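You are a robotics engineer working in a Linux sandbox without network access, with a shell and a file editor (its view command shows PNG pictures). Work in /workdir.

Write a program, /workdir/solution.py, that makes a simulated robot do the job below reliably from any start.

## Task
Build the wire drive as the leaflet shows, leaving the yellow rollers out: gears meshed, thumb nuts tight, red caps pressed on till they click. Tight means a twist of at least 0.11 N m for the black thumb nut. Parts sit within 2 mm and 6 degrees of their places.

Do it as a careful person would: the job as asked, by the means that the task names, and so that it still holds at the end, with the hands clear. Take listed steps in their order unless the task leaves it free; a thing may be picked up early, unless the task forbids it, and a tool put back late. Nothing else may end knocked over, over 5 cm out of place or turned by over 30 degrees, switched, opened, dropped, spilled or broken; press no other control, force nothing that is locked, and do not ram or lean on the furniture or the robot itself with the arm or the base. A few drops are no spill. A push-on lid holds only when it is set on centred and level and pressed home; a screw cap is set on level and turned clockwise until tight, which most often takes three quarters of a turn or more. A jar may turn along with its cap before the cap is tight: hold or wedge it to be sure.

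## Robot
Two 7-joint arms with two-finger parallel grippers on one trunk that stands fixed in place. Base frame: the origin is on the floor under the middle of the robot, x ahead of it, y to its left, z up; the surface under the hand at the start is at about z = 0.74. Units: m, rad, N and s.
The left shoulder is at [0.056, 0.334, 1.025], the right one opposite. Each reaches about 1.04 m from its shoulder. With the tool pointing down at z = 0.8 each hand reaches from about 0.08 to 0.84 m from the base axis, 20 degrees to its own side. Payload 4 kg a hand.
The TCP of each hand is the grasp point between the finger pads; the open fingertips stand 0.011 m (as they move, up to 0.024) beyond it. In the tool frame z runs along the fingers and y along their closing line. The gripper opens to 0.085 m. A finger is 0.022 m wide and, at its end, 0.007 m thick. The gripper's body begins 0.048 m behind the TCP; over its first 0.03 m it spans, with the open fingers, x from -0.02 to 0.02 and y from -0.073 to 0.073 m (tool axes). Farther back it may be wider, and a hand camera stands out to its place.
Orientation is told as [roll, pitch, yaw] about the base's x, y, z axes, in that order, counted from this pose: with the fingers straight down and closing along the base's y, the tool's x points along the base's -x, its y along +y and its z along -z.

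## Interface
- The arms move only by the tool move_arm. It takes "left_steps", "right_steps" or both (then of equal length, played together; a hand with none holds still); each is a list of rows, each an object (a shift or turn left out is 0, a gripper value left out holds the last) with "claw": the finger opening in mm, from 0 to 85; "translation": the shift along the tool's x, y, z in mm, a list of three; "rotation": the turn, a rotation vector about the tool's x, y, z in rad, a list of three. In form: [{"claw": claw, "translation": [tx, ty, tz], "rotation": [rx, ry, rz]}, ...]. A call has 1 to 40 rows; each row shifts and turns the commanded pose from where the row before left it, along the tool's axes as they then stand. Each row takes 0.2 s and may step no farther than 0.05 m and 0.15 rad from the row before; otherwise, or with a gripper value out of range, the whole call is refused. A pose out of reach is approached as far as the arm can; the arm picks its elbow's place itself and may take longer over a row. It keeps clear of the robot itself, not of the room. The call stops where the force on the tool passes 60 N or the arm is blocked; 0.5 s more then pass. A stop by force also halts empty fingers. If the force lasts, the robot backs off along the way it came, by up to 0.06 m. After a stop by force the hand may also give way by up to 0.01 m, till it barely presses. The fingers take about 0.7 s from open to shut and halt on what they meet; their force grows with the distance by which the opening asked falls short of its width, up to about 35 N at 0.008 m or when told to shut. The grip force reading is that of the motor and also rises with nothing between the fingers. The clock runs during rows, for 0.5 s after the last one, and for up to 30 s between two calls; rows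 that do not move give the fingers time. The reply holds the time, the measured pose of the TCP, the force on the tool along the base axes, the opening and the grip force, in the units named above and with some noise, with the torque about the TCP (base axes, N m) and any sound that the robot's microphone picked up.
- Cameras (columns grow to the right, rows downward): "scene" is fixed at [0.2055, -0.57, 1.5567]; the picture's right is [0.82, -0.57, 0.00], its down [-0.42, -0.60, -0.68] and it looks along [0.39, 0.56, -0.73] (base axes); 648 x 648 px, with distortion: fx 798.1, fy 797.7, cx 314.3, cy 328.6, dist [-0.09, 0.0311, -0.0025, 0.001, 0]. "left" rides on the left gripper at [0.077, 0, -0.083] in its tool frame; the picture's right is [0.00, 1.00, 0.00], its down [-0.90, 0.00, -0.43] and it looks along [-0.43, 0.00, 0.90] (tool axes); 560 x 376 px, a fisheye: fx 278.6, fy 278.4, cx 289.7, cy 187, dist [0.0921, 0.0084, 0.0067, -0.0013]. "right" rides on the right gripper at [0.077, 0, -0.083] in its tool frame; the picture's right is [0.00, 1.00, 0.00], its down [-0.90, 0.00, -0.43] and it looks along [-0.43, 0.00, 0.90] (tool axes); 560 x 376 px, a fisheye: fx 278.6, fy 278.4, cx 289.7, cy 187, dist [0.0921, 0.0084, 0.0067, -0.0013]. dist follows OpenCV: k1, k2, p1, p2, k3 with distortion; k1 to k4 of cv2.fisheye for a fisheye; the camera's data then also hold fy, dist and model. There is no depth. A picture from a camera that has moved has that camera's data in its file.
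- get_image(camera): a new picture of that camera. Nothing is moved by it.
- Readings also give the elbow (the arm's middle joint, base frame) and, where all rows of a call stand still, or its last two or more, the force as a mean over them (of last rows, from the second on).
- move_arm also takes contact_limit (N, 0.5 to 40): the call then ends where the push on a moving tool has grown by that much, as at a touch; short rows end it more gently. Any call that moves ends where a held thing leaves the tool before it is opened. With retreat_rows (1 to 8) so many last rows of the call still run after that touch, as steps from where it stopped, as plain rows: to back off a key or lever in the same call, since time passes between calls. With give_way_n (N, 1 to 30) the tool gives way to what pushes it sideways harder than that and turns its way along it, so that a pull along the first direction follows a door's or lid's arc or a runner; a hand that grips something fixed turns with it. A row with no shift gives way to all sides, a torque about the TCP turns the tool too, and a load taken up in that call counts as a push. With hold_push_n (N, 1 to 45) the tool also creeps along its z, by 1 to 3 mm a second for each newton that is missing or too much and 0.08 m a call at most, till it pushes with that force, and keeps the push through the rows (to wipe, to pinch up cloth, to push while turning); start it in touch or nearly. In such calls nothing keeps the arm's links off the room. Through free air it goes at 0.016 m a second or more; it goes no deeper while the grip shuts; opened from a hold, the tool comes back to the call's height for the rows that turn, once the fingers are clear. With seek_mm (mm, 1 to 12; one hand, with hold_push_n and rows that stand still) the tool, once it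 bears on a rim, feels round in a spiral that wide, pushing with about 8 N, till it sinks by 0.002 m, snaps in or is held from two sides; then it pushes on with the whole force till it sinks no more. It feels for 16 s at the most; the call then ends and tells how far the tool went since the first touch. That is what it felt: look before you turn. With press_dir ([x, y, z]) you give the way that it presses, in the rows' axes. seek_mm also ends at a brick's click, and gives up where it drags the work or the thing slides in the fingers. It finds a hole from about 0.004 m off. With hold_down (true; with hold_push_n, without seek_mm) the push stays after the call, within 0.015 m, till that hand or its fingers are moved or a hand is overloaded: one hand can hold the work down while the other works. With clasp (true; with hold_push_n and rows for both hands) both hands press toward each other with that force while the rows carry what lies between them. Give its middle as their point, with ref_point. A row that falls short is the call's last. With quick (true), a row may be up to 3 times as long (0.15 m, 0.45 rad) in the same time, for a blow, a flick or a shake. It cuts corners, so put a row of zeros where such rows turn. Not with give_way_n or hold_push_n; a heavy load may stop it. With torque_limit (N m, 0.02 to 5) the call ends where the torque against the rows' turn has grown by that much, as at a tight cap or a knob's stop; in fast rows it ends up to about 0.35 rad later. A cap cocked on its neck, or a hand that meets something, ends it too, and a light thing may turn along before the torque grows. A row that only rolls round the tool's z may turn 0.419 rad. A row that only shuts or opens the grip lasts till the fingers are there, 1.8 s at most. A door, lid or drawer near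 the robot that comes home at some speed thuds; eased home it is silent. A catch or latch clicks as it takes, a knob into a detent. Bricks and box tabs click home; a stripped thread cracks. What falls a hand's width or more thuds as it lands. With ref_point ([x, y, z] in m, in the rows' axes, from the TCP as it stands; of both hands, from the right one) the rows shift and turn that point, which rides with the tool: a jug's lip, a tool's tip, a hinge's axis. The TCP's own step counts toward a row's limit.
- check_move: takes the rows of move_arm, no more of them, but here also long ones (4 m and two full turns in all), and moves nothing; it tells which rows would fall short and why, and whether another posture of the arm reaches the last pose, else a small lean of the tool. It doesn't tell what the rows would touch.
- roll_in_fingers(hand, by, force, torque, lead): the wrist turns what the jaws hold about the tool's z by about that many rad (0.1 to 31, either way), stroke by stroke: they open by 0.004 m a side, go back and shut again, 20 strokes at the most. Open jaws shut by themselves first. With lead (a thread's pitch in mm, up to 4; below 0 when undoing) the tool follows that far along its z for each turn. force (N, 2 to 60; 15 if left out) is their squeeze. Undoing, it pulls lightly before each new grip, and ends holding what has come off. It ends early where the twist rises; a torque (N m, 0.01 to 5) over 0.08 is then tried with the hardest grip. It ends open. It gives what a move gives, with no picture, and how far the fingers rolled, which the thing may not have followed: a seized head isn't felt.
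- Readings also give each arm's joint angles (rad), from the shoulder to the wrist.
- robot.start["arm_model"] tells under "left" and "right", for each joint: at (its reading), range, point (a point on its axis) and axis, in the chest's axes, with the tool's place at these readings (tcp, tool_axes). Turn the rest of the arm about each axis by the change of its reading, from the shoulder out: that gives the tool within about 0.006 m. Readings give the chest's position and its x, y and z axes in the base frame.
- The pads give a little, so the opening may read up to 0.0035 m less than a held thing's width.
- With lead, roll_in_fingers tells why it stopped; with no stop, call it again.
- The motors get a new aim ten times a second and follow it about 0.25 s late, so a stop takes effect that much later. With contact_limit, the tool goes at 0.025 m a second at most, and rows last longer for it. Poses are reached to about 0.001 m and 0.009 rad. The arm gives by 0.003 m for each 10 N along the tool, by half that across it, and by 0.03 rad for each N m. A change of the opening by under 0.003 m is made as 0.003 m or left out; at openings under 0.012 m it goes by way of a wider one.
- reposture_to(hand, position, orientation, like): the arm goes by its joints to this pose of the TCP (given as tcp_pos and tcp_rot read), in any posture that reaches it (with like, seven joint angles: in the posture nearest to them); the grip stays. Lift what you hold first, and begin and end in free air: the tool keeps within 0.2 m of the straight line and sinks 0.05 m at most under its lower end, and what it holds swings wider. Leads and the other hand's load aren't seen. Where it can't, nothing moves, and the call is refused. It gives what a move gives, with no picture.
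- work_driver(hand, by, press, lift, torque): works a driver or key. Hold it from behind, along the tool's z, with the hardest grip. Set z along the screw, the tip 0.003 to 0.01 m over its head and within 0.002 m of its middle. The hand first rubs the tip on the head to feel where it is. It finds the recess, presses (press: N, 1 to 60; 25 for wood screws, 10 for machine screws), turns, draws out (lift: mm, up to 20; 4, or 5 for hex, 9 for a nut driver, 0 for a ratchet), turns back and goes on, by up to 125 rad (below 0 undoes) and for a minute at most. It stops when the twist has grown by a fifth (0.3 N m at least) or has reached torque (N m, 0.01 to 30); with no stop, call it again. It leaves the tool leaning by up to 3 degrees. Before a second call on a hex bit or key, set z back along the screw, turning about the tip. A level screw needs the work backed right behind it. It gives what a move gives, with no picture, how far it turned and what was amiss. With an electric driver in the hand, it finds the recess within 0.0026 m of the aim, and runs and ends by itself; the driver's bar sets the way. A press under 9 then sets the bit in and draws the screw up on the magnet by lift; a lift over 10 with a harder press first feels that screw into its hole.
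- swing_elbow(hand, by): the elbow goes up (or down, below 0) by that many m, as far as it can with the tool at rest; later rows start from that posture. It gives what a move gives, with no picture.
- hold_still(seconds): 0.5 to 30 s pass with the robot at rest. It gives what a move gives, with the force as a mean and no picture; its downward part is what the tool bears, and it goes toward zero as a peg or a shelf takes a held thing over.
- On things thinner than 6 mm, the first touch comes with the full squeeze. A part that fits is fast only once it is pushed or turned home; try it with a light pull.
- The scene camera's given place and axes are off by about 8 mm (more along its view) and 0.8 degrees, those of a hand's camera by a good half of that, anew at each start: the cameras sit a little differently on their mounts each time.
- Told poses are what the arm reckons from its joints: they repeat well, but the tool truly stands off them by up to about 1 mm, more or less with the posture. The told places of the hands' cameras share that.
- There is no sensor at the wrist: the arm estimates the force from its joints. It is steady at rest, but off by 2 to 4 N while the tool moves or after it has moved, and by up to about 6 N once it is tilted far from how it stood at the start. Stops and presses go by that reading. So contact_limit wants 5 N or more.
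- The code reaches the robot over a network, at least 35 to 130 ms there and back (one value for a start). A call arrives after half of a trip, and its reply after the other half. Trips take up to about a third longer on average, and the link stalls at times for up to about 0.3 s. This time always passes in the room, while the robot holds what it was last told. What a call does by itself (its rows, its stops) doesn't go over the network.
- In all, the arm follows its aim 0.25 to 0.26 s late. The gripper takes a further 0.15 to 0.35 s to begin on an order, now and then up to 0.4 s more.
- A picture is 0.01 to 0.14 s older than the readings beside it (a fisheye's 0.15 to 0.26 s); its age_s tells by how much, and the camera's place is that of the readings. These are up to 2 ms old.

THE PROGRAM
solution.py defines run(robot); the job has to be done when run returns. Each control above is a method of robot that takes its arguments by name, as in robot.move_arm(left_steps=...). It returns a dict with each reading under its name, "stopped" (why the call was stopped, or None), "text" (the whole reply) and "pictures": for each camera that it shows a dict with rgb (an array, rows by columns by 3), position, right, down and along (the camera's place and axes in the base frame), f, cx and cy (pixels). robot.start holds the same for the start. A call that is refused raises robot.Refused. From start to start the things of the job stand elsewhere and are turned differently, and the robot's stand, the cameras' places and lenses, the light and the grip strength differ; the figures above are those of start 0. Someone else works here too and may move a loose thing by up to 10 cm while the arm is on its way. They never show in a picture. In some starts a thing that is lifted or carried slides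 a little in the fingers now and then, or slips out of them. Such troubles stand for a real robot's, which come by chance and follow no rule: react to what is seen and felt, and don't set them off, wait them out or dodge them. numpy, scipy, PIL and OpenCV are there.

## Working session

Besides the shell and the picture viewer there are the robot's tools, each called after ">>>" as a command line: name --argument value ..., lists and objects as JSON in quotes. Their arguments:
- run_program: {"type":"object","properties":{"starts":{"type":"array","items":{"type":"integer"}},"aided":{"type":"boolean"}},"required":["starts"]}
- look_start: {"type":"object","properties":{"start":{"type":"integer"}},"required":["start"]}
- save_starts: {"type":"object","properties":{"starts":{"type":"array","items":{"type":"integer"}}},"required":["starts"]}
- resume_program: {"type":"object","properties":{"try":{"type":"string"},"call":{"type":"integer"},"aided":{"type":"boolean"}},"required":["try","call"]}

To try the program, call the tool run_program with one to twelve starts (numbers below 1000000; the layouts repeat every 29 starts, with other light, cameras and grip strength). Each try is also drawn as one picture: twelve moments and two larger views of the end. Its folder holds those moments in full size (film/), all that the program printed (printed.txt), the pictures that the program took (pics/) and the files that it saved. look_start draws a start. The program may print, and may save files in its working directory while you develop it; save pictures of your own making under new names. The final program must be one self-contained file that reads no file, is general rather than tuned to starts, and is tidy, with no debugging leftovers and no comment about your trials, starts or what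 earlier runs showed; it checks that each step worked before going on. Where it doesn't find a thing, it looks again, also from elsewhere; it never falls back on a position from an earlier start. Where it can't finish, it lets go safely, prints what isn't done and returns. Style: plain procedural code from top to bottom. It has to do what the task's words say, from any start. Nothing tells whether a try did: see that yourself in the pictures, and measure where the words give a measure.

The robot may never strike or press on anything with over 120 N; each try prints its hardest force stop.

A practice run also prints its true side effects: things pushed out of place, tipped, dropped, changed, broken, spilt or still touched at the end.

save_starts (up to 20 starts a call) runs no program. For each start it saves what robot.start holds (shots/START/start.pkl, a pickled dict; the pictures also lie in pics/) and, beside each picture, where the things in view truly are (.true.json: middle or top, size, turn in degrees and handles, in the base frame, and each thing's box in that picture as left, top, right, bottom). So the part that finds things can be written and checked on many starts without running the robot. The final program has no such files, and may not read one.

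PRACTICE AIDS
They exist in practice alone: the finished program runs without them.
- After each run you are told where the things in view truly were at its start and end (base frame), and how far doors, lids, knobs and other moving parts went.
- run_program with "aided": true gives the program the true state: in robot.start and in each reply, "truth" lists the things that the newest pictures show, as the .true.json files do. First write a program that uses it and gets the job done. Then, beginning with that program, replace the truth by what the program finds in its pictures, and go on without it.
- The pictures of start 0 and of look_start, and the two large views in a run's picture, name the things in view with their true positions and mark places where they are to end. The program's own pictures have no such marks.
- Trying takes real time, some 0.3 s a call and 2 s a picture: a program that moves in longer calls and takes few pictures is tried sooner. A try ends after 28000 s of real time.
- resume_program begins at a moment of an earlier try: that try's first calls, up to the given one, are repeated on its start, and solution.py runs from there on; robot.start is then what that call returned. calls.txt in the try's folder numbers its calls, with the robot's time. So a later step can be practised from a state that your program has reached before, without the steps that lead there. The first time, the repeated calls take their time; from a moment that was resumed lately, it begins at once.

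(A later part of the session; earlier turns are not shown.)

```bash
cd /workdir && cat cam.py edge.py ba1.py truthlib.py show.py mont.py; cat runs/010_start1/printed.txt | head -80; cat runs/010_start22/printed.txt | head -80
```

```text
import numpy as np,cv2,json
def load(path):
    p=json.load(open(path+'.json'))
    for k in ['position','right','down','along','dist']: p[k]=np.array(p[k],float)
    p['rgb']=cv2.imread(path+'.png')[:,:,::-1].copy()
    return p
def axes(p):
    R=np.array([p['right'],p['down'],p['along']]).T
    u,s,vt=np.linalg.svd(R);return u@vt
def proj(p,X):
    c=(np.asarray(X,float)-p['position'])@axes(p)
    r=np.hypot(c[...,0],c[...,1])+1e-12;t=np.arctan2(r,c[...,2]);k=p['dist'];t2=t*t
    d=t*(1+t2*(k[0]+t2*(k[1]+t2*(k[2]+t2*k[3]))))/r
    return np.stack([p['cx']+p['f']*d*c[...,0],p['cy']+p['fy']*d*c[...,1]],-1)
def ray(p,uv):
    uv=np.asarray(uv,float);x=(uv[...,0]-p['cx'])/p['f'];y=(uv[...,1]-p['cy'])/p['fy']
    d=np.hypot(x,y)+1e-12;t=d.copy();k=p['dist']
    for _ in range(15):
        t2=t*t;t=d/(1+t2*(k[0]+t2*(k[1]+t2*(k[2]+t2*k[3]))))
    return np.stack([np.sin(t)*x/d,np.sin(t)*y/d,np.cos(t)],-1)@axes(p).T
def tri(obs):
    A=np.zeros((3,3));b=np.zeros(3)
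    for p,uv in obs:
        d=ray(p,uv);M=np.eye(3)-np.outer(d,d);A+=M;b+=M@p['position']
    X=np.linalg.solve(A,b)
    return X,[float(np.linalg.norm(proj(p,X)-uv).round(1)) for p,uv in obs]
def ortho(p,c,half,z,res):
    n=int(2*half/res);g=(np.arange(n)-(n-1)/2)*res
    X=np.stack(np.broadcast_arrays(c[0]+g[:,None],c[1]+g[None,:],z),-1)
    uv=proj(p,X).astype(np.float32)
    return cv2.remap(p['rgb'],uv[...,0],uv[...,1],cv2.INTER_CUBIC)
import pickle,numpy as np,cv2
from cam import *
from mont import mont
from scipy.optimize import least_squares
from scipy.spatial.transform import Rotation as Rot
def corr(p,x,shift=0):
    R=axes(p);q=dict(p);q['position']=p['position']+R@x[:3]+shift;R2=R@Rot.from_rotvec(x[3:6]).as_matrix()
    q['right'],q['down'],q['along']=R2.T;return q
def Rz(a): return np.array([[np.cos(a),-np.sin(a),0],[np.sin(a),np.cos(a),0],[0,0,1]])
def match(p,X,N,L,mode,mask=None):
    """X: points; N: a second point displaced along the tangent; returns matched uv, normal, weight"""
    img=p.setdefault('fl',p['rgb'].astype(np.float32))
    uv=proj(p,X);t=proj(p,X+N*1e-4)-uv;t/=np.linalg.norm(t,axis=1,keepdims=True)+1e-12
    n=np.stack([t[:,1],-t[:,0]],1)
    s=np.arange(-L-1.5,L+1.51,0.25)
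    q=(uv[:,None]+n[:,None]*s[None,:,None]).astype(np.float32)
    pr=cv2.remap(img,q[...,0],q[...,1],cv2.INTER_CUBIC)
    d=pr[:,4:]-pr[:,:-4];s=s[2:-2]
    if mode=='any': sc=np.linalg.norm(d,axis=2)
    elif mode=='green': sc=(d[...,1]-d[...,0])
    sc=np.abs(sc)
    k=np.argmax((sc*np.exp(-0.5*(s/(L+.5))**2))[:,4:-4],1)+4
    idx=k[:,None]+np.arange(-4,5);i=np.arange(len(k))[:,None]
    w=np.maximum(sc[i,idx]-0.5*sc[i,idx].max(1,keepdims=True),0)+1e-9
    off=(w*s[idx]).sum(1)/w.sum(1)
    st=sc[i[:,0],k]
    ok=(uv[:,0]>L+3)&(uv[:,0]<557-L)&(uv[:,1]>L+3)&(uv[:,1]<373-L)
    if mask is not None: ok&=mask[np.clip(uv[:,1],0,375).astype(int),np.clip(uv[:,0],0,559).astype(int)]==0
    return uv+n*off[:,None],n,st*ok,pr
def teeth(n,ph,r0,r1,w0,w1,wm,z,k=3):
    a=ph+np.arange(n)*2*np.pi/n
    f=(np.arange(k)+.7)/(k+.4);r=r0+(r1-r0)*f;w=(w0+(w1-w0)*f+4*wm*f*(1-f))/2;dw=((w1-w0)+4*wm*(1-2*f))/2
    pts=[];tan=[]
    for sg in(-1,1):
        pts.append(r+1j*sg*w);tan.append(-sg*((r1-r0)+1j*sg*dw))
    pts.append([r1,r0*np.exp(1j*np.pi/n)]);tan.append([1j,1j*np.exp(1j*np.pi/n)])
    P=(np.concatenate(pts)[None]*np.exp(1j*a)[:,None]).ravel();T=(np.concatenate(tan)[None]*np.exp(1j*a)[:,None]).ravel();T/=abs(T)
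    return np.stack([P.real,P.imag,P.real*0+z],1),np.stack([T.real,T.imag,T.real*0],1)
def outline(c,x0,x1,w,t,rho,m=40):
    X=[];T=[]
    for nrm,d,lo,hi in [((1,0),x1,-w,w),((-1,0),-x0,-w,w),((0,1),w,-x1,-x0),((0,-1),w,x0,x1)]:
        n=np.array([*nrm,0.]);tt=np.array([-nrm[1],nrm[0],0.])
        z=-rho if c@n<d else -t+rho
        v=np.array([d-rho-c@n,z-c[2]]);v/=np.linalg.norm(v)
        o=np.array([-v[1],v[0]])
        s=np.linspace(lo+.004,hi-.004,m)
        X.append(n*(d-rho+rho*o[0])+[0,0,z+rho*o[1]]+s[:,None]*tt);T.append(np.tile(tt,(m,1)))
    return np.vstack(X),np.vstack(T)
GM=np.zeros((376,560),np.uint8)
cv2.fillPoly(GM,[np.array([(0,376),(0,350),(60,275),(125,270),(150,228),(172,215),(198,215),(202,255),(185,330),(380,330),(362,255),(364,215),(395,215),(412,230),(440,270),(500,278),(560,350),(560,376)])],1)
from edge import *
import sys
L=pickle.load(open('runs/004_start0/log.pkl','rb'))
P=[l[2] for l in L];n=len(P)
names='cx cy cz ra rb rc px py pz yaw ph x0 x1 w t rho r0 r1 w0 w1 wm hp'.split()
x=np.array([0,0,0,0,0,0,.5225,-.0115,.778,0,0,-.058,.047,.067,.008,.0012,.0137,.0178,.0035,.001,.0002,.009]+[0]*(6*n))
def model(x,i):
    e=x[22+6*i:28+6*i]
    p=corr(P[i],x[:6]+np.r_[0,0,0,e[3:]],e[:3]);R=Rz(x[9]);o=x[6:9]
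    A,TA=outline((p['position']-o)@R,*x[11:16])
    B,TB=teeth(16,x[10],*x[16:22]);B=B+[-.034,0,0]
    return p,A@R.T+o,TA@R.T,B@R.T+o,TB@R.T
from scipy.sparse import lil_matrix
for it,(Ls,usep) in enumerate([(12,0),(8,0),(4,0),(4,1),(2,1),(1.5,1),(1.5,1)]):
    M=[]
    if it==3:
        p=model(x,0)[0];im=ortho(p,x[6:8],.08,x[8]+.008,.0002);cv2.imwrite('v/a.png',im[:,:,::-1])
        o=im.astype(float);m=((o[...,0]-o[...,2])>90);m[:,:250]=0;m[:,550:]=0;ii=np.nonzero(m)[0];cx=((ii.min()+ii.max())/2-400)*.0002;print('pin',cx);d=-.0004;x[6]+=d;x[11:13]-=d
        best=max((sum(match(model(np.r_[x[:10],ph,x[11:21],hp,x[22:]],i)[0],*model(np.r_[x[:10],ph,x[11:21],hp,x[22:]],i)[3:],0.5,'any',GM)[2].sum() for i in range(0,n,3)),ph,hp) for ph in np.arange(0,.39,.04) for hp in(.006,.008,.01))
        print(best);x[10]=best[1];x[21]=best[2]
    for i in range(n):
        p,A,TA,B,TB=model(x,i)
        a=match(p,A,TA,Ls,'green',GM);b=match(p,B,TB,min(Ls,2),'any',GM)
        e=a[3][:,[0,-1]];gr=((e[...,1]>e[...,0]*1.05).sum(1)==1)
        a2=match(p,A,TA,Ls,'any',GM) if Ls<2 else a
        M.append((a2[0],a2[1],(a[2]>8)*gr*1.,b[0],b[1],(b[2]>25)*usep*1.))
    sk=[1e-5,1e-5,1e-5,.0005,.0005,.0005,.0005][it]
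    def res(x):
        r=[]
        for i in range(n):
            p,A,TA,B,TB=model(x,i);m=M[i]
            r+=[((proj(p,A)-m[0])*m[1]).sum(1)*m[2],((proj(p,B)-m[3])*m[4]).sum(1)*m[5],x[22+6*i:25+6*i]/sk*.3,x[25+6*i:28+6*i]/(sk*3)*.3]
        r.append((x[14:22]-x00[14:22])/.003*.3);r.append([(x[10]-x00[10]),(1-usep)*100*(x[11]+.060)])
        return np.concatenate(r)
    x00=x.copy();r=res(x);k=(len(r)-10)//n
    sp=lil_matrix((len(r),len(x)));sp[:,:22]=1
    for i in range(n): sp[i*k:(i+1)*k,22+6*i:28+6*i]=1
    f=lambda y:res(y*1e-3)
    from scipy.optimize._numdiff import approx_derivative,group_columns
    g=group_columns(sp)
    for _ in range(4):
        r=res(x);J=approx_derivative(f,x*1e3,method='2-point',abs_step=1e-3,sparsity=(sp,g)).toarray()
        w=1/(1+(r/max(.3,Ls/6))**2);w[-10:]=1
        for i in range(n): w[(i+1)*k-6:(i+1)*k]=1
        x=x-1e-3*np.linalg.solve(J.T@(J*w[:,None])+1e-9*np.eye(len(x)),J.T@(w*r))
    r=res(x);print(it,'med',np.median(abs(r[abs(r)>1e-9])),dict(zip(names,(x[:22]*1e3).round(2).tolist())))
for i in range(n): print(i,np.round(L[i][1]['right_tcp_rot'],1),(x[22+6*i:28+6*i]*1e3).round(2))
pickle.dump([model(x,i)[0] for i in range(n)]+[x],open('ba1.pkl','wb'))

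E=x[22:].reshape(-1,6)*1e3;print('rms',E.std(0))
import json,numpy as np
def truth(s):
    s%=29;T={}
    for c in ['scene','left','right']:
        for t in json.load(open(f'/workdir/shots/{s}/pics/000_{c}.true.json'))['things']:
            T[(t['name'],tuple(t['centre']))]=t
    y0=np.array(min(t['centre'][:2] for t in T.values() if 'yellow' in t['name']))-[0.475,-0.27]
    return [t for t in T.values() if t['name'].split()[-1] in('gear','roller','guide','nut','cap')],y0
import pickle,sys,cv2,numpy as np
from mont import mont
L=pickle.load(open(sys.argv[1]+'/log.pkl','rb'))
cols=int(sys.argv[2]);sc=float(sys.argv[3]);crop=None if sys.argv[4]=='-' else list(map(int,sys.argv[4].split(',')))
idx=[int(a) for a in sys.argv[5:]]
if not idx: print([(i,l[0][0],l[3]) for i,l in enumerate(L)]);sys.exit()
ims=[]
for i in idx:
    im=L[i][2]['rgb'][:,:,::-1]
    if crop: im=im[crop[1]:crop[3],crop[0]:crop[2]]
    im=cv2.resize(im,None,fx=sc,fy=sc,interpolation=cv2.INTER_CUBIC);cv2.putText(im,'%d %s'%(i,L[i][3]),(3,14),0,.5,(255,255,0));ims.append(im)
mont(ims,'v/a.png',cols)
import sys,cv2,numpy as np
def mont(files,out,cols=2,scale=1.0,crop=None,label=True):
    ims=[]
    for f in files:
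        im=cv2.imread(f) if isinstance(f,str) else f
        if crop: im=im[crop[1]:crop[3],crop[0]:crop[2]]
        im=cv2.resize(im,None,fx=scale,fy=scale,interpolation=cv2.INTER_CUBIC if scale>1 else cv2.INTER_AREA)
        if label and isinstance(f,str): cv2.putText(im,f.split('/')[-1][:-4],(3,15),0,0.5,(255,255,0),1)
        ims.append(im)
    H=max(i.shape[0] for i in ims);W=max(i.shape[1] for i in ims)
    ims=[np.pad(i,((0,H-i.shape[0]),(0,W-i.shape[1]),(0,0))) for i in ims]
    while len(ims)%cols: ims.append(np.zeros_like(ims[0]))
    cv2.imwrite(out,np.vstack([np.hstack(ims[i:i+cols]) for i in range(0,len(ims),cols)]))
if __name__=='__main__':
    crop=None if sys.argv[4]=='-' else list(map(int,sys.argv[4].split(',')))
    mont(sys.argv[5:],sys.argv[1],int(sys.argv[2]),float(sys.argv[3]),crop)
reset l 14.8 [0.3598, 0.3199, 1.0001] [0.002, 0.002, 0.801] w 0.0851 0.0 [-0.393, 0.058, -0.443, 1.965, 0.028, 1.127, 2.279] 
reset r 18.7 [0.3593, -0.3203, 1.0] [0.0, -0.002, -0.803] w 0.0851 0.0 [-0.4, 0.054, -0.447, 1.969, 0.026, 1.122, 2.279] 
survey l 21.1 [0.4405, 0.2499, 0.9601] [0.0, 0.0, 0.097] w 0.0851 0.1 [-0.283, 0.356, -0.646, 1.801, 0.241, 1.065, 2.594] 
survey l 23.4 [0.6302, 0.2498, 0.9606] [0.0, -0.253, 0.101] w 0.0851 0.1 [-0.148, 0.595, -0.539, 1.442, 0.471, 0.976, 2.534] 
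cal l 25.5 [0.6081, 0.0921, 0.8623] [0.0, -0.002, 0.063] w 0.0851 0.0 [0.164, 0.906, -0.531, 1.161, 0.445, 1.185, 2.391] 
cal l 27.6 [0.5692, 0.0901, 0.8721] [-0.002, -0.505, 0.059] w 0.0851 0.1 [0.571, 0.576, -0.044, 1.84, 0.829, 0.449, 1.772] 
cal l 30.8 [0.5917, 0.1217, 0.862] [0.005, 0.002, 0.962] w 0.0851 0.1 [0.26, 0.799, -0.213, 1.283, 0.171, 1.084, 1.688] 
cal l 33.2 [0.5698, 0.0928, 0.8714] [-0.005, -0.453, 1.455] w 0.0851 0.2 [0.691, 0.909, 0.105, 1.1, 0.321, 1.368, 0.967] 
cal l 35.6 [0.5523, 0.1237, 0.8631] [0.0, 0.0, 2.061] w 0.0851 0.1 [0.442, 0.702, 0.08, 1.456, -0.063, 0.988, 0.737] 
cal l 38.5 [0.532, 0.0969, 0.8621] [0.005, -0.002, 2.96] w 0.0851 0.1 [0.632, 0.696, 0.3, 1.492, -0.236, 0.986, -0.086] 
cal l 40.5 [0.4996, 0.1032, 0.8678] [0.0, 0.45, 2.963] w 0.0851 0.1 [0.897, 0.475, 0.428, 2.077, -0.152, 0.204, -0.232] 
survey r 48.0 [0.4395, -0.0692, 0.9598] [0.0, 0.0, -0.096] w 0.0851 0.0 [0.14, 0.539, -0.719, 1.567, 0.375, 1.176, 2.112] 
survey r 50.2 [0.6305, -0.0702, 0.9599] [-0.004, -0.248, -0.096] w 0.0851 0.2 [0.208, 0.749, -0.588, 1.182, 0.606, 1.169, 2.213] 
cal r 52.5 [0.6077, 0.0981, 0.8627] [0.002, 0.0, 0.189] w 0.0851 0.1 [0.534, 1.192, -0.623, 0.513, 0.572, 1.52, 2.505] 
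cal r 54.7 [0.5685, 0.0902, 0.8725] [0.005, -0.497, 0.185] w 0.0851 0.0 [0.639, 0.771, -0.316, 1.471, 0.866, 0.682, 1.878] 
cal r 57.8 [0.5988, 0.0655, 0.8621] [0.0, 0.003, -0.714] w 0.0851 0.1 [0.511, 1.065, -0.382, 0.747, 0.337, 1.374, 1.656] 
cal r 60.2 [0.5615, 0.0797, 0.8714] [0.003, -0.447, -1.206] w 0.0851 0.2 [0.846, 1.178, -0.091, 0.51, 0.471, 1.679, 1.044] 
cal r 62.6 [0.5606, 0.0519, 0.8633] [0.003, -0.003, -1.813] w 0.0851 0.1 [0.571, 0.93, -0.195, 0.997, 0.171, 1.229, 0.583] 
cal r 65.5 [0.5356, 0.0742, 0.8626] [-0.002, -0.002, -2.712] w 0.0851 0.1 [0.702, 0.906, 0.002, 1.03, -0.005, 1.208, -0.269] 
cal r 67.5 [0.5046, 0.0603, 0.8677] [-0.002, 0.45, -2.714] w 0.0851 0.1 [0.918, 0.614, 0.178, 1.749, 0.152, 0.367, -0.497] 
MOVED drive gear l 81.7 [0.6504, 0.2087, 0.8044] [-0.002, 0.0, -2.171] w 0.0344 0.1 [0.497, 0.983, 0.632, 1.216, -0.578, 1.119, -0.805] 
shut grooved blue roller l 96.1 [0.436, 0.2819, 0.7647] [-0.002, 0.002, 0.175] w 0.0355 31.2 [-0.021, 0.658, -0.201, 2.075, 0.288, 0.435, 2.567] 
lift l 98.5 [0.4352, 0.282, 0.8701] [-0.002, 0.0, 0.171] w 0.0355 31.3 [-0.126, 0.431, -0.333, 1.984, 0.199, 0.754, 2.646] 
carry l 100.6 [0.4363, 0.282, 0.8698] [-0.002, 0.0, 0.171] w 0.0355 31.0 [-0.108, 0.431, -0.309, 1.983, 0.185, 0.752, 2.66] 
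back dz -0.1 l 103.8 [0.4359, 0.2814, 0.7651] [-0.002, 0.0, 0.171] w 0.0355 31.6 [-0.03, 0.658, -0.215, 2.079, 0.311, 0.435, 2.545] 
shut drive gear l 114.1 [0.4655, 0.0775, 0.7738] [0.002, -0.002, 0.124] w 0.0188 30.7 [0.379, 0.775, -0.278, 1.731, 0.312, 0.679, 2.192] 
lift l 116.4 [0.4651, 0.0768, 0.8697] [0.002, -0.002, 0.124] w 0.0188 30.5 [0.344, 0.614, -0.33, 1.653, 0.241, 0.915, 2.251] 
carry l 118.4 [0.4648, 0.078, 0.8698] [-0.004, 0.004, 0.124] w 0.0188 31.0 [0.326, 0.616, -0.349, 1.653, 0.246, 0.916, 2.25] 
back dz 0.1 l 121.8 [0.4656, 0.077, 0.7745] [0.002, -0.004, 0.124] w 0.0188 31.0 [0.387, 0.771, -0.265, 1.731, 0.304, 0.677, 2.199] 
shut drive gear l 138.7 [0.5603, 0.2403, 0.7742] [0.0, 0.0, -1.503] w 0.0188 36.1 [0.611, 0.901, 0.742, 1.644, -0.742, 0.899, -1.215] 
lift l 140.9 [0.5602, 0.241, 0.8704] [0.0, 0.0, -1.503] w 0.0188 35.7 [0.667, 0.763, 0.852, 1.569, -0.621, 1.1, -1.302] 
carry l 142.9 [0.56, 0.2414, 0.8695] [0.0, 0.0, -1.503] w 0.0188 35.6 [0.67, 0.766, 0.857, 1.571, -0.628, 1.101, -1.297] 
back dz 0.4 l 146.3 [0.5609, 0.2406, 0.7748] [0.0, 0.0, -1.503] w 0.0188 36.0 [0.613, 0.902, 0.747, 1.642, -0.745, 0.904, -1.213] 
shut drive gear l 163.3 [0.6372, 0.3021, 0.7747] [0.0, 0.0, 0.248] w 0.0184 34.9 [-0.079, 0.934, -0.237, 1.328, 0.243, 0.909, 2.676] 
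lift l 165.5 [0.6371, 0.3026, 0.8699] [0.0, 0.002, 0.249] w 0.0184 34.5 [-0.096, 0.81, -0.279, 1.248, 0.223, 1.115, 2.695] 
carry l 167.6 [0.6373, 0.3021, 0.87] [0.0, 0.002, 0.248] w 0.0184 35.0 [-0.101, 0.812, -0.291, 1.246, 0.234, 1.119, 2.686] 
back dz 0.3 l 170.8 [0.6373, 0.3018, 0.7747] [0.0, 0.002, 0.25] w 0.0184 34.5 [-0.084, 0.935, -0.248, 1.326, 0.253, 0.911, 2.669] 
shut plain black roller l 186.1 [0.7303, 0.2333, 0.765] [0.0, 0.002, -2.415] w 0.0348 32.3 [0.302, 1.18, 0.483, 0.813, -0.473, 1.229, -0.661] 
lift l 188.5 [0.7305, 0.2333, 0.87] [0.0, 0.002, -2.415] w 0.0348 32.2 [0.284, 1.075, 0.492, 0.689, -0.431, 1.442, -0.703] 
carry l 190.6 [0.7303, 0.2324, 0.8707] [0.0, 0.002, -2.415] w 0.0348 32.4 [0.283, 1.073, 0.482, 0.691, -0.421, 1.44, -0.707] 
back dz -0.1 l 193.8 [0.7301, 0.2329, 0.7651] [0.001, 0.002, -2.415] w 0.0348 31.9 [0.3, 1.18, 0.48, 0.815, -0.469, 1.227, -0.663] 
shut brass wire guide l 207.2 [0.321, 0.2217, 0.7809] [0.0, 0.002, 1.099] w 0.012 33.1 [0.33, 0.503, -0.075, 2.379, 0.134, 0.262, 1.517] 
lift l 209.4 [0.3221, 0.222, 0.8705] [0.0, 0.002, 1.099] w 0.012 33.3 [0.241, 0.243, -0.171, 2.272, 0.066, 0.63, 1.583] 
carry l 211.4 [0.3223, 0.2223, 0.8701] [-0.002, 0.002, 1.099] w 0.012 33.5 [0.232, 0.244, -0.18, 2.272, 0.072, 0.63, 1.58] 
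back dz 0.5 l 214.5 [0.3219, 0.2222, 0.781] [0.0, 0.002, 1.1] w 0.012 32.3 [0.333, 0.504, -0.068, 2.377, 0.12, 0.264, 1.534] 
shut black thumb nut l 224.8 [0.5728, 0.3303, 0.781] [0.005, -0.002, 0.298] w 0.0239 36.1 [-0.129, 0.806, -0.211, 1.597, 0.229, 0.763, 2.658] 
lift l 227.0 [0.5725, 0.3303, 0.8705] [0.0, 0.003, 0.3] w 0.0239 36.1 [-0.164, 0.674, -0.265, 1.518, 0.197, 0.979, 2.684] 
carry l 229.1 [0.5732, 0.3304, 0.8698] [0.0, 0.003, 0.3] w 0.0239 36.3 [-0.159, 0.674, -0.257, 1.517, 0.19, 0.977, 2.691] 
back dz -0.0 l 232.2 [0.5736, 0.33, 0.7811] [0.0, 0.003, 0.3] w 0.0239 36.3 [-0.143, 0.812, -0.232, 1.588, 0.243, 0.771, 2.648] 
shut black thumb nut l 241.7 [0.49, 0.4125, 0.7813] [-0.002, -0.002, 0.492] w 0.0236 33.1 [-0.314, 0.689, -0.176, 1.874, 0.197, 0.593, 2.665] 
lift l 243.9 [0.4899, 0.4126, 0.871] [-0.003, -0.002, 0.492] w 0.0236 32.8 [-0.34, 0.522, -0.209, 1.796, 0.138, 0.834, 2.716] 
carry l 245.9 [0.4901, 0.4131, 0.8697] [0.0, 0.0, 0.491] w 0.0236 31.9 [-0.349, 0.527, -0.223, 1.792, 0.152, 0.838, 2.704] 
back dz 0.3 l 249.0 [0.4901, 0.4133, 0.7814] [0.0, 0.002, 0.491] w 0.0236 32.3 [-0.304, 0.689, -0.162, 1.869, 0.183, 0.599, 2.677] 
shut plain black roller r 262.3 [0.4185, -0.0857, 0.7654] [-0.002, 0.0, 0.299] w 0.0355 31.2 [0.279, 0.773, -0.475, 1.885, 0.581, 0.625, 2.318] 
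lift r 264.7 [0.4175, -0.0858, 0.8701] [0.0, 0.0, 0.299] w 0.0355 31.2 [0.171, 0.595, -0.632, 1.799, 0.442, 0.892, 2.433] 
carry r 266.8 [0.4183, -0.0866, 0.8697] [0.0, 0.0, 0.299] w 0.0355 31.4 [0.176, 0.593, -0.621, 1.799, 0.433, 0.888, 2.443] 
back dz 0.2 r 270.0 [0.4184, -0.0858, 0.7654] [-0.002, 0.0, 0.299] w 0.0355 31.6 [0.272, 0.777, -0.487, 1.885, 0.593, 0.628, 2.307] 
reset l 15.3 [0.36, 0.3205, 1.0001] [0.002, 0.0, 0.798] w 0.0851 0.1 [-0.34, 0.056, -0.386, 1.965, 0.024, 1.127, 2.29] 
reset r 19.2 [0.3597, -0.3201, 1.0001] [0.002, 0.0, -0.803] w 0.0851 0.1 [-0.358, 0.052, -0.401, 1.969, 0.021, 1.124, 2.286] 
survey l 21.6 [0.4906, 0.2992, 0.9599] [-0.002, 0.0, 0.099] w 0.0851 0.0 [-0.272, 0.421, -0.482, 1.67, 0.213, 1.101, 2.772] 
survey l 23.8 [0.6793, 0.3004, 0.9598] [-0.002, -0.252, 0.103] w 0.0851 0.1 [-0.159, 0.672, -0.419, 1.271, 0.374, 1.021, 2.733] 
cal l 25.9 [0.6587, 0.1463, 0.8619] [-0.002, -0.001, 0.176] w 0.0851 0.0 [0.133, 0.946, -0.394, 1.018, 0.335, 1.232, 2.48] 
cal l 27.8 [0.619, 0.1398, 0.8721] [0.005, -0.502, 0.171] w 0.0851 0.1 [0.464, 0.623, -0.028, 1.738, 0.737, 0.483, 1.878] 
cal l 30.7 [0.6382, 0.1734, 0.8621] [0.0, 0.002, 1.075] w 0.0851 0.0 [0.183, 0.853, -0.166, 1.161, 0.136, 1.14, 1.717] 
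cal l 33.0 [0.6191, 0.1433, 0.8714] [-0.002, -0.45, 1.571] w 0.0851 0.1 [0.578, 0.979, 0.145, 0.948, 0.279, 1.44, 1.021] 
cal l 35.4 [0.5985, 0.1715, 0.8631] [0.001, -0.002, 2.177] w 0.0851 0.1 [0.346, 0.759, 0.113, 1.339, -0.091, 1.051, 0.749] 
cal l 38.0 [0.5822, 0.1433, 0.8618] [0.005, 0.0, 3.072] w 0.0851 0.0 [0.52, 0.756, 0.326, 1.379, -0.262, 1.049, -0.075] 
cal l 40.0 [0.5481, 0.1448, 0.8678] [-0.004, 0.451, 3.068] w 0.0851 0.1 [0.794, 0.525, 0.464, 1.991, -0.272, 0.255, -0.113] 
survey r 48.0 [0.4891, -0.0194, 0.9589] [-0.004, 0.002, -0.096] w 0.0851 0.2 [0.267, 0.688, -0.672, 1.304, 0.424, 1.295, 2.103] 
survey r 50.1 [0.6796, -0.0196, 0.9596] [0.002, -0.25, -0.098] w 0.0851 0.1 [0.335, 0.915, -0.552, 0.833, 0.62, 1.316, 2.278] 
cal r 52.3 [0.6053, 0.1064, 0.861] [-0.001, -0.003, 0.197] w 0.0851 0.1 [0.557, 1.203, -0.609, 0.487, 0.565, 1.529, 2.512] 
cal r 54.2 [0.6182, 0.1403, 0.8717] [0.002, -0.499, 0.201] w 0.0851 0.1 [0.628, 0.93, -0.405, 1.159, 0.859, 0.836, 2.014] 
cal r 57.1 [0.6176, 0.0916, 0.8621] [0.0, 0.0, -0.698] w 0.0851 0.1 [0.559, 1.19, -0.454, 0.471, 0.419, 1.522, 1.686] 
cal r 59.5 [0.5582, 0.0848, 0.8717] [-0.002, -0.45, -1.197] w 0.0851 0.1 [0.838, 1.196, -0.182, 0.478, 0.552, 1.712, 1.03] 
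cal r 61.8 [0.6096, 0.1019, 0.8623] [-0.002, -0.004, -1.805] w 0.0851 0.0 [0.604, 1.182, -0.312, 0.461, 0.291, 1.524, 0.593] 
cal r 64.5 [0.5858, 0.1237, 0.8624] [0.0, 0.002, -2.7] w 0.0851 0.1 [0.658, 1.147, -0.236, 0.529, 0.216, 1.478, -0.335] 
cal r 66.6 [0.5548, 0.1094, 0.8678] [-0.004, 0.452, -2.709] w 0.0851 0.1 [0.644, 0.759, -0.262, 1.473, 0.634, 0.581, -0.84] 
shut drive gear l 84.5 [0.658, 0.2786, 0.7744] [0.002, 0.002, -1.838] w 0.0186 39.0 [0.471, 1.079, 0.834, 1.257, -0.801, 1.136, -0.888] 
lift l 86.6 [0.6579, 0.278, 0.8699] [0.002, 0.002, -1.836] w 0.0186 39.8 [0.482, 0.958, 0.897, 1.176, -0.721, 1.316, -0.946] 
carry l 88.5 [0.6579, 0.2781, 0.8696] [0.0, 0.002, -1.845] w 0.0186 39.3 [0.483, 0.963, 0.906, 1.173, -0.728, 1.321, -0.934] 
back dz 0.0 l 91.7 [0.6583, 0.2775, 0.7744] [-0.004, 0.0, -1.836] w 0.0186 39.2 [0.473, 1.087, 0.846, 1.248, -0.81, 1.152, -0.888] 
shut grooved blue roller l 104.3 [0.6669, 0.0211, 0.766] [0.002, 0.002, 1.946] w 0.035 32.3 [0.593, 1.183, 0.391, 0.777, -0.386, 1.234, 0.892] 
lift l 106.6 [0.6667, 0.021, 0.8702] [0.002, 0.002, 1.946] w 0.035 32.1 [0.576, 1.08, 0.389, 0.654, -0.346, 1.447, 0.853] 
carry l 108.5 [0.6666, 0.0209, 0.8706] [-0.003, 0.0, 1.948] w 0.035 32.2 [0.586, 1.08, 0.417, 0.66, -0.367, 1.445, 0.86] 
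back dz 0.8 l 111.7 [0.6674, 0.0208, 0.766] [-0.003, 0.0, 1.948] w 0.035 31.8 [0.592, 1.182, 0.38, 0.777, -0.372, 1.23, 0.881] 
shut drive gear l 122.9 [0.3951, 0.3404, 0.7743] [0.002, 0.0, 0.332] w 0.0186 40.5 [-0.117, 0.576, -0.11, 2.217, 0.176, 0.358, 2.669] 
lift l 125.1 [0.3952, 0.3397, 0.87] [0.002, 0.0, 0.332] w 0.0186 40.1 [-0.199, 0.342, -0.211, 2.119, 0.113, 0.691, 2.721] 
carry l 127.0 [0.3953, 0.3405, 0.8703] [-0.002, 0.003, 0.323] w 0.0186 40.6 [-0.222, 0.346, -0.23, 2.115, 0.115, 0.695, 2.733] 
back dz 0.7 l 130.1 [0.395, 0.3405, 0.7751] [0.002, 0.0, 0.33] w 0.0186 40.4 [-0.133, 0.576, -0.133, 2.217, 0.209, 0.361, 2.637] 
shut drive gear l 140.6 [0.7526, 0.328, 0.7742] [-0.002, 0.0, 0.297] w 0.0186 33.3 [-0.044, 1.21, -0.157, 0.665, 0.152, 1.274, 2.787] 
lift l 142.7 [0.7529, 0.3282, 0.8696] [-0.002, 0.0, 0.297] w 0.0186 32.8 [-0.038, 1.134, -0.168, 0.524, 0.15, 1.491, 2.8] 
carry l 144.7 [0.7534, 0.3274, 0.8701] [-0.002, 0.0, 0.297] w 0.0186 33.1 [-0.038, 1.134, -0.178, 0.522, 0.159, 1.492, 2.796] 
back dz -0.1 l 147.8 [0.7531, 0.3281, 0.7743] [-0.002, 0.0, 0.297] w 0.0186 32.4 [-0.049, 1.213, -0.18, 0.658, 0.173, 1.279, 2.78] 
shut plain black roller l 159.5 [0.5094, 0.0582, 0.765] [0.002, -0.002, 0.634] w 0.0353 32.8 [0.48, 0.845, -0.106, 1.557, 0.12, 0.747, 1.869] 
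lift l 161.8 [0.5086, 0.0578, 0.8702] [0.002, -0.002, 0.634] w 0.0353 32.1 [0.473, 0.682, -0.12, 1.477, 0.094, 0.99, 1.89] 
carry l 163.8 [0.509, 0.0582, 0.8697] [0.004, 0.002, 0.635] w 0.035 30.8 [0.475, 0.684, -0.113, 1.473, 0.086, 0.993, 1.895] 
back dz -0.3 l 166.9 [0.5094, 0.0579, 0.7649] [-0.002, 0.002, 0.637] w 0.035 30.6 [0.473, 0.843, -0.112, 1.559, 0.119, 0.744, 1.869] 
shut brass wire guide l 177.2 [0.5674, 0.3676, 0.7805] [0.002, -0.004, 1.974] w 0.0122 36.0 [0.045, 0.789, 0.195, 1.621, -0.199, 0.752, 1.408] 
lift l 179.3 [0.5674, 0.368, 0.8704] [-0.002, -0.002, 1.974] w 0.0122 35.7 [0.07, 0.646, 0.237, 1.553, -0.171, 0.962, 1.386] 
carry l 181.2 [0.5678, 0.3681, 0.8702] [-0.002, -0.002, 1.974] w 0.0122 36.2 [0.075, 0.648, 0.244, 1.552, -0.176, 0.963, 1.391] 
back dz 0.1 l 184.1 [0.5679, 0.3677, 0.7806] [-0.002, -0.002, 1.974] w 0.0122 36.4 [0.045, 0.787, 0.197, 1.623, -0.202, 0.749, 1.412] 
shut black thumb nut l 194.6 [0.6094, 0.4238, 0.7812] [0.0, -0.003, 0.469] w 0.0239 32.1 [-0.241, 0.871, -0.126, 1.422, 0.127, 0.853, 2.749] 
lift l 196.7 [0.6091, 0.4233, 0.8703] [0.0, -0.003, 0.469] w 0.0239 31.8 [-0.244, 0.745, -0.133, 1.349, 0.105, 1.051, 2.766] 
carry l 198.6 [0.6087, 0.4241, 0.8699] [-0.003, 0.002, 0.468] w 0.0239 31.9 [-0.258, 0.749, -0.154, 1.346, 0.115, 1.056, 2.761] 
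back dz 0.3 l 201.5 [0.6093, 0.4239, 0.7814] [-0.003, 0.002, 0.468] w 0.0239 32.2 [-0.241, 0.873, -0.122, 1.419, 0.119, 0.859, 2.758] 
shut red axle cap l 218.7 [0.6079, 0.2327, 0.7669] [0.0, -0.002, -1.426] w 0.0228 32.2 [0.607, 1.019, 0.829, 1.454, -0.822, 1.037, -1.302] 
lift l 221.0 [0.6069, 0.2306, 0.8696] [-0.002, 0.0, -1.43] w 0.0228 31.9 [0.646, 0.883, 0.923, 1.377, -0.712, 1.23, -1.377] 
carry l 222.9 [0.6073, 0.2307, 0.8701] [0.004, 0.004, -1.429] w 0.0228 31.7 [0.649, 0.883, 0.929, 1.377, -0.712, 1.229, -1.377] 
back dz 0.9 l 226.1 [0.6071, 0.2326, 0.7671] [-0.001, -0.005, -1.428] w 0.0228 32.5 [0.609, 1.023, 0.84, 1.457, -0.834, 1.042, -1.29] 
shut plain black roller r 245.7 [0.6959, -0.0536, 0.7658] [-0.002, -0.005, 0.11] w 0.0357 33.9 [0.183, 1.358, -0.998, 0.656, 0.986, 1.41, 2.522] 
lift r 248.0 [0.6952, -0.0536, 0.87] [-0.002, -0.003, 0.11] w 0.0357 34.2 [0.227, 1.241, -0.998, 0.52, 0.923, 1.593, 2.594] 
carry r 250.0 [0.6963, -0.054, 0.8703] [-0.002, -0.005, 0.11] w 0.0357 33.8 [0.227, 1.246, -1.016, 0.513, 0.941, 1.6, 2.594] 
back dz 0.7 r 253.1 [0.6963, -0.0538, 0.7659] [-0.002, -0.003, 0.11] w 0.0357 34.1 [0.182, 1.36, -1.005, 0.653, 0.993, 1.415, 2.522] 
```

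>>> run_program --starts '[2,3,5,7,9,12,14,17,20,28]' --aided true

```text
start 2: the program ran to its end; ended at 187 s after 144 calls; force stops 0; side effects: none; picture: runs/011_start2/film.png
truly, at the start (base frame, m): drive gear middle [0.61, -0.193, 0.75], turned 107.0 degrees; grooved blue roller middle [0.754, -0.234, 0.746], turned 30.0 degrees; drive gear middle [0.367, 0.022, 0.75], turned -14.0 degrees; grooved blue roller middle [0.65, -0.112, 0.746], turned 105.0 degrees; drive gear middle [0.453, 0.308, 0.75], turned -1.0 degrees; plain black roller middle [0.44, -0.241, 0.746], turned 83.0 degrees; drive gear middle [0.724, 0.168, 0.75], turned 166.0 degrees; plain black roller middle [0.442, -0.156, 0.746], turned 142.0 degrees; brass wire guide middle [0.738, 0.113, 0.754], turned 79.0 degrees; black thumb nut middle [0.555, -0.182, 0.753], turned -156.0 degrees; red axle cap middle [0.477, -0.063, 0.746], turned 58.0 degrees; black thumb nut middle [0.636, 0.32, 0.753], turned -127.0 degrees; red axle cap middle [0.703, -0.003, 0.746], turned 163.0 degrees; grooved yellow roller middle [0.525, -0.27, 0.746], turned -90.0 degrees; grooved yellow roller middle [0.593, -0.27, 0.746], turned -90.0 degrees; burnt insulator middle [0.53, -0.47, 0.746], turned -90.0 degrees
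truly, at the end (base frame, m): drive gear middle [0.61, -0.193, 0.75], turned 106.0 degrees; grooved blue roller middle [0.754, -0.234, 0.746], turned 30.0 degrees; drive gear middle [0.367, 0.022, 0.75], turned -15.0 degrees; grooved blue roller middle [0.708, -0.187, 0.746], turned 105.0 degrees; drive gear middle [0.453, 0.308, 0.75], turned -1.0 degrees; plain black roller middle [0.441, -0.241, 0.746], turned 83.0 degrees; drive gear middle [0.724, 0.168, 0.75], turned 166.0 degrees; plain black roller middle [0.442, -0.156, 0.746], turned 142.0 degrees; brass wire guide middle [0.738, 0.113, 0.754], turned 79.0 degrees; black thumb nut middle [0.555, -0.182, 0.753], turned -156.0 degrees; red axle cap middle [0.477, -0.063, 0.746], turned 58.0 degrees; black thumb nut middle [0.636, 0.321, 0.753], turned -127.0 degrees; red axle cap middle [0.703, -0.003, 0.746], turned 163.0 degrees; grooved yellow roller middle [0.525, -0.27, 0.746], turned -90.0 degrees; silver nozzle middle [0.55, -0.58, 0.897], turned -90.0 degrees; burnt insulator middle [0.53, -0.47, 0.746], turned -90.0 degrees
38, 0.1678, 0.8704] [0.002, -0.002, 0.058] w 0.0188 39.9 [0.112, 1.127, -0.515, 0.611, 0.466, 1.47, 2.684] 
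back dz 0.6 l 101.0 [0.7242, 0.1677, 0.775] [0.002, -0.002, 0.066] w 0.0188 39.0 [0.094, 1.216, -0.494, 0.731, 0.485, 1.272, 2.642] 
shut black thumb nut l 110.1 [0.6363, 0.3203, 0.7806] [-0.003, 0.002, 0.286] w 0.0238 39.5 [-0.227, 0.963, -0.469, 1.325, 0.466, 0.963, 2.519] 
lift l 112.2 [0.6359, 0.3196, 0.8695] [-0.003, 0.002, 0.286] w 0.0238 39.0 [-0.243, 0.848, -0.52, 1.248, 0.417, 1.15, 2.557] 
carry l 114.0 [0.6356, 0.3204, 0.8702] [-0.001, 0.002, 0.279] w 0.0238 39.4 [-0.246, 0.848, -0.525, 1.25, 0.422, 1.152, 2.56] 
back dz -0.2 l 116.7 [0.6362, 0.3209, 0.7809] [0.004, -0.003, 0.288] w 0.0238 38.8 [-0.227, 0.962, -0.476, 1.33, 0.483, 0.962, 2.503] 
shut drive gear r 129.2 [0.6099, -0.1934, 0.7737] [-0.002, 0.0, -0.058] w 0.0182 37.5 [0.0, 0.955, -0.461, 1.372, 0.473, 0.925, 2.505] 
lift r 131.2 [0.6102, -0.1934, 0.8703] [-0.002, 0.0, -0.058] w 0.0182 37.3 [-0.012, 0.824, -0.497, 1.292, 0.4, 1.126, 2.562] 
carry r 133.0 [0.6106, -0.1924, 0.8701] [0.002, -0.004, -0.054] w 0.0182 37.4 [-0.017, 0.824, -0.508, 1.293, 0.407, 1.122, 2.56] 
back dz 0.3 r 135.9 [0.6097, -0.1935, 0.7747] [0.001, -0.002, -0.054] w 0.0182 37.8 [-0.002, 0.951, -0.463, 1.377, 0.473, 0.92, 2.51] 
MOVED grooved blue roller r 147.0 [0.6492, -0.1124, 0.8049] [0.0, -0.003, 2.237] w 0.0515 0.1 [0.525, 0.998, 0.401, 1.082, -0.375, 1.131, -1.035] 
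shut plain black roller r 160.5 [0.4395, -0.2402, 0.7653] [0.0, 0.0, -0.065] w 0.0356 33.1 [-0.056, 0.702, -0.405, 2.035, 0.548, 0.51, 2.325] 
lift r 162.7 [0.4396, -0.2404, 0.87] [0.0, 0.0, -0.067] w 0.0356 33.3 [-0.199, 0.504, -0.593, 1.941, 0.384, 0.81, 2.47] 
carry r 164.5 [0.4402, -0.2408, 0.8703] [0.0, 0.0, -0.074] w 0.0356 33.5 [-0.185, 0.499, -0.572, 1.941, 0.368, 0.806, 2.478] 
back dz 0.1 r 167.4 [0.44, -0.2413, 0.7653] [-0.002, 0.0, -0.066] w 0.0356 32.8 [-0.063, 0.705, -0.41, 2.033, 0.557, 0.513, 2.321] 
shut black thumb nut r 176.6 [0.5553, -0.1823, 0.7811] [0.002, 0.0, -0.01] w 0.0241 39.2 [-0.003, 0.866, -0.496, 1.574, 0.51, 0.831, 2.438] 
lift r 178.6 [0.5553, -0.182, 0.8702] [0.002, 0.0, -0.01] w 0.0241 39.5 [-0.044, 0.738, -0.572, 1.499, 0.436, 1.031, 2.496] 
carry r 180.4 [0.5551, -0.1817, 0.8703] [-0.007, -0.003, -0.009] w 0.0241 39.5 [-0.026, 0.733, -0.552, 1.499, 0.431, 1.03, 2.498] 
back dz 0.1 r 183.2 [0.5543, -0.182, 0.7812] [0.002, -0.002, -0.009] w 0.0241 39.2 [-0.002, 0.864, -0.494, 1.58, 0.51, 0.829, 2.436]

start 3: the program ran to its end; ended at 240 s after 162 calls; force stops 0; side effects: none; picture: runs/011_start3/film.png
truly, at the start (base frame, m): drive gear middle [0.328, 0.043, 0.75], turned 149.0 degrees; grooved blue roller middle [0.677, -0.208, 0.746], turned -86.0 degrees; drive gear middle [0.528, 0.204, 0.75], turned -144.0 degrees; grooved blue roller middle [0.582, -0.078, 0.746], turned 15.0 degrees; drive gear middle [0.682, 0.105, 0.75], turned 95.0 degrees; plain black roller middle [0.426, -0.057, 0.746], turned 105.0 degrees; drive gear middle [0.614, 0.018, 0.75], turned -151.0 degrees; plain black roller middle [0.397, 0.023, 0.746], turned -37.0 degrees; brass wire guide middle [0.358, 0.387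, 0.754], turned 151.0 degrees; black thumb nut middle [0.674, 0.002, 0.753], turned -9.0 degrees; red axle cap middle [0.598, 0.171, 0.746], turned -50.0 degrees; black thumb nut middle [0.648, 0.242, 0.753], turned -99.0 degrees; red axle cap middle [0.646, -0.147, 0.746], turned 161.0 degrees; silver nozzle middle [0.5, -0.48, 0.897], turned -90.0 degrees; grooved yellow roller middle [0.475, -0.17, 0.746], turned -90.0 degrees; grooved yellow roller middle [0.543, -0.17, 0.746], turned -90.0 degrees
truly, at the end (base frame, m): drive gear middle [0.328, 0.043, 0.75], turned 150.0 degrees; grooved blue roller middle [0.677, -0.208, 0.746], turned -82.0 degrees; drive gear middle [0.528, 0.205, 0.75], turned -144.0 degrees; grooved blue roller middle [0.582, -0.078, 0.746], turned 14.0 degrees; drive gear middle [0.703, 0.19, 0.75], turned 100.0 degrees; plain black roller middle [0.426, -0.057, 0.746], turned 105.0 degrees; drive gear middle [0.614, 0.018, 0.75], turned -151.0 degrees; plain black roller middle [0.397, 0.023, 0.746], turned -38.0 degrees; brass wire guide middle [0.358, 0.387, 0.754], turned 151.0 degrees; black thumb nut middle [0.674, 0.002, 0.753], turned -9.0 degrees; red axle cap middle [0.598, 0.171, 0.746], turned -50.0 degrees; black thumb nut middle [0.649, 0.242, 0.753], turned -97.0 degrees; red axle cap middle [0.645, -0.147, 0.746], turned 162.0 degrees; silver nozzle middle [0.5, -0.48, 0.897], turned -90.0 degrees; burnt insulator middle [0.48, -0.37, 0.746], turned -90.0 degrees; grooved yellow roller middle [0.475, -0.17, 0.746], turned -90.0 degrees
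4, 1.267] 
lift l 140.1 [0.358, 0.3877, 0.8703] [0.004, 0.0, 2.637] w 0.012 23.4 [0.318, 0.304, 0.639, 2.234, -0.29, 0.684, 1.031] 
carry l 142.1 [0.3578, 0.3868, 0.8694] [0.004, 0.0, 2.635] w 0.012 24.1 [0.304, 0.302, 0.618, 2.236, -0.281, 0.679, 1.019] 
back dz 0.2 l 145.0 [0.3581, 0.3875, 0.7807] [0.004, 0.0, 2.635] w 0.012 24.1 [0.096, 0.539, 0.389, 2.325, -0.574, 0.37, 1.292] 
shut black thumb nut l 155.9 [0.6479, 0.2421, 0.7809] [0.001, -0.003, -2.271] w 0.0237 30.3 [0.522, 1.047, 0.798, 1.278, -0.763, 1.124, -0.527] 
lift l 157.9 [0.648, 0.242, 0.8702] [0.0, 0.004, -2.27] w 0.0237 30.6 [0.539, 0.937, 0.86, 1.201, -0.686, 1.29, -0.586] 
carry l 159.8 [0.648, 0.2419, 0.8697] [0.001, 0.0, -2.271] w 0.0237 30.5 [0.536, 0.935, 0.857, 1.201, -0.686, 1.288, -0.583] 
back dz 1.9 l 162.9 [0.6489, 0.2416, 0.783] [0.0, 0.0, -2.271] w 0.0237 29.9 [0.527, 1.049, 0.808, 1.272, -0.764, 1.131, -0.529] 
shut grooved blue roller r 179.8 [0.6775, -0.2079, 0.7652] [0.003, 0.0, -0.107] w 0.0351 24.9 [-0.042, 1.11, -0.564, 1.075, 0.564, 1.096, 2.524] 
lift r 182.3 [0.6772, -0.208, 0.8704] [-0.003, -0.005, -0.105] w 0.0348 30.5 [-0.038, 0.984, -0.6, 0.984, 0.517, 1.299, 2.564] 
carry r 184.2 [0.677, -0.2078, 0.8702] [-0.002, 0.0, -0.098] w 0.0348 29.6 [-0.04, 0.988, -0.604, 0.979, 0.515, 1.306, 2.573] 
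back dz 0.2 r 187.2 [0.6772, -0.2073, 0.7654] [0.0, 0.0, -0.107] w 0.0348 30.3 [-0.037, 1.11, -0.559, 1.073, 0.564, 1.098, 2.522] 
shut grooved blue roller r 204.2 [0.5818, -0.0781, 0.7647] [-0.002, 0.005, 1.927] w 0.0357 30.2 [0.621, 0.944, 0.325, 1.344, -0.326, 0.904, -1.435] 
lift r 206.5 [0.582, -0.0779, 0.87] [0.002, 0.004, 1.927] w 0.0357 30.3 [0.632, 0.805, 0.36, 1.253, -0.281, 1.134, -1.47] 
carry r 208.4 [0.5819, -0.0777, 0.8705] [0.002, 0.002, 1.927] w 0.0357 30.7 [0.632, 0.805, 0.358, 1.255, -0.279, 1.133, -1.471] 
back dz -0.1 r 211.4 [0.5819, -0.0781, 0.7651] [0.002, 0.004, 1.927] w 0.0357 30.7 [0.616, 0.946, 0.319, 1.339, -0.325, 0.911, -1.435] 
shut red axle cap r 228.2 [0.6461, -0.147, 0.7657] [-0.003, -0.002, 0.004] w 0.0228 30.6 [0.038, 1.087, -0.599, 1.154, 0.611, 1.07, 2.477] 
lift r 230.5 [0.6464, -0.147, 0.87] [-0.003, -0.002, 0.004] w 0.0228 30.8 [0.033, 0.962, -0.648, 1.061, 0.548, 1.274, 2.527] 
carry r 232.4 [0.6455, -0.1473, 0.8698] [0.003, 0.002, 0.004] w 0.0228 30.9 [0.028, 0.962, -0.651, 1.065, 0.543, 1.272, 2.531] 
back dz -0.4 r 235.5 [0.646, -0.147, 0.7658] [0.003, 0.002, 0.004] w 0.0228 30.2 [0.035, 1.089, -0.6, 1.152, 0.602, 1.07, 2.484]

start 5: the program ran to its end; ended at 255 s after 183 calls; force stops 0; side effects: none; picture: runs/011_start5/film.png
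truly, at the start (base frame, m): drive gear middle [0.425, 0.091, 0.75], turned 178.0 degrees; grooved blue roller middle [0.634, -0.145, 0.746], turned -135.0 degrees; drive gear middle [0.647, 0.212, 0.75], turned 170.0 degrees; grooved blue roller middle [0.392, -0.119, 0.746], turned -23.0 degrees; drive gear middle [0.517, 0.341, 0.75], turned 178.0 degrees; plain black roller middle [0.387, -0.212, 0.746], turned -129.0 degrees; drive gear middle [0.428, 0.022, 0.75], turned -166.0 degrees; plain black roller middle [0.514, 0.201, 0.746], turned 105.0 degrees; brass wire guide middle [0.713, 0.343, 0.754], turned -149.0 degrees; black thumb nut middle [0.726, 0.109, 0.753], turned 107.0 degrees; red axle cap middle [0.755, 0.25, 0.746], turned 37.0 degrees; black thumb nut middle [0.634, 0.131, 0.753], turned -8.0 degrees; red axle cap middle [0.556, -0.088, 0.746], turned -126.0 degrees; grooved yellow roller middle [0.525, -0.22, 0.746], turned -90.0 degrees; grooved yellow roller middle [0.593, -0.22, 0.746], turned -90.0 degrees; copper contact tip middle [0.55, -0.53, 0.927], turned -90.0 degrees
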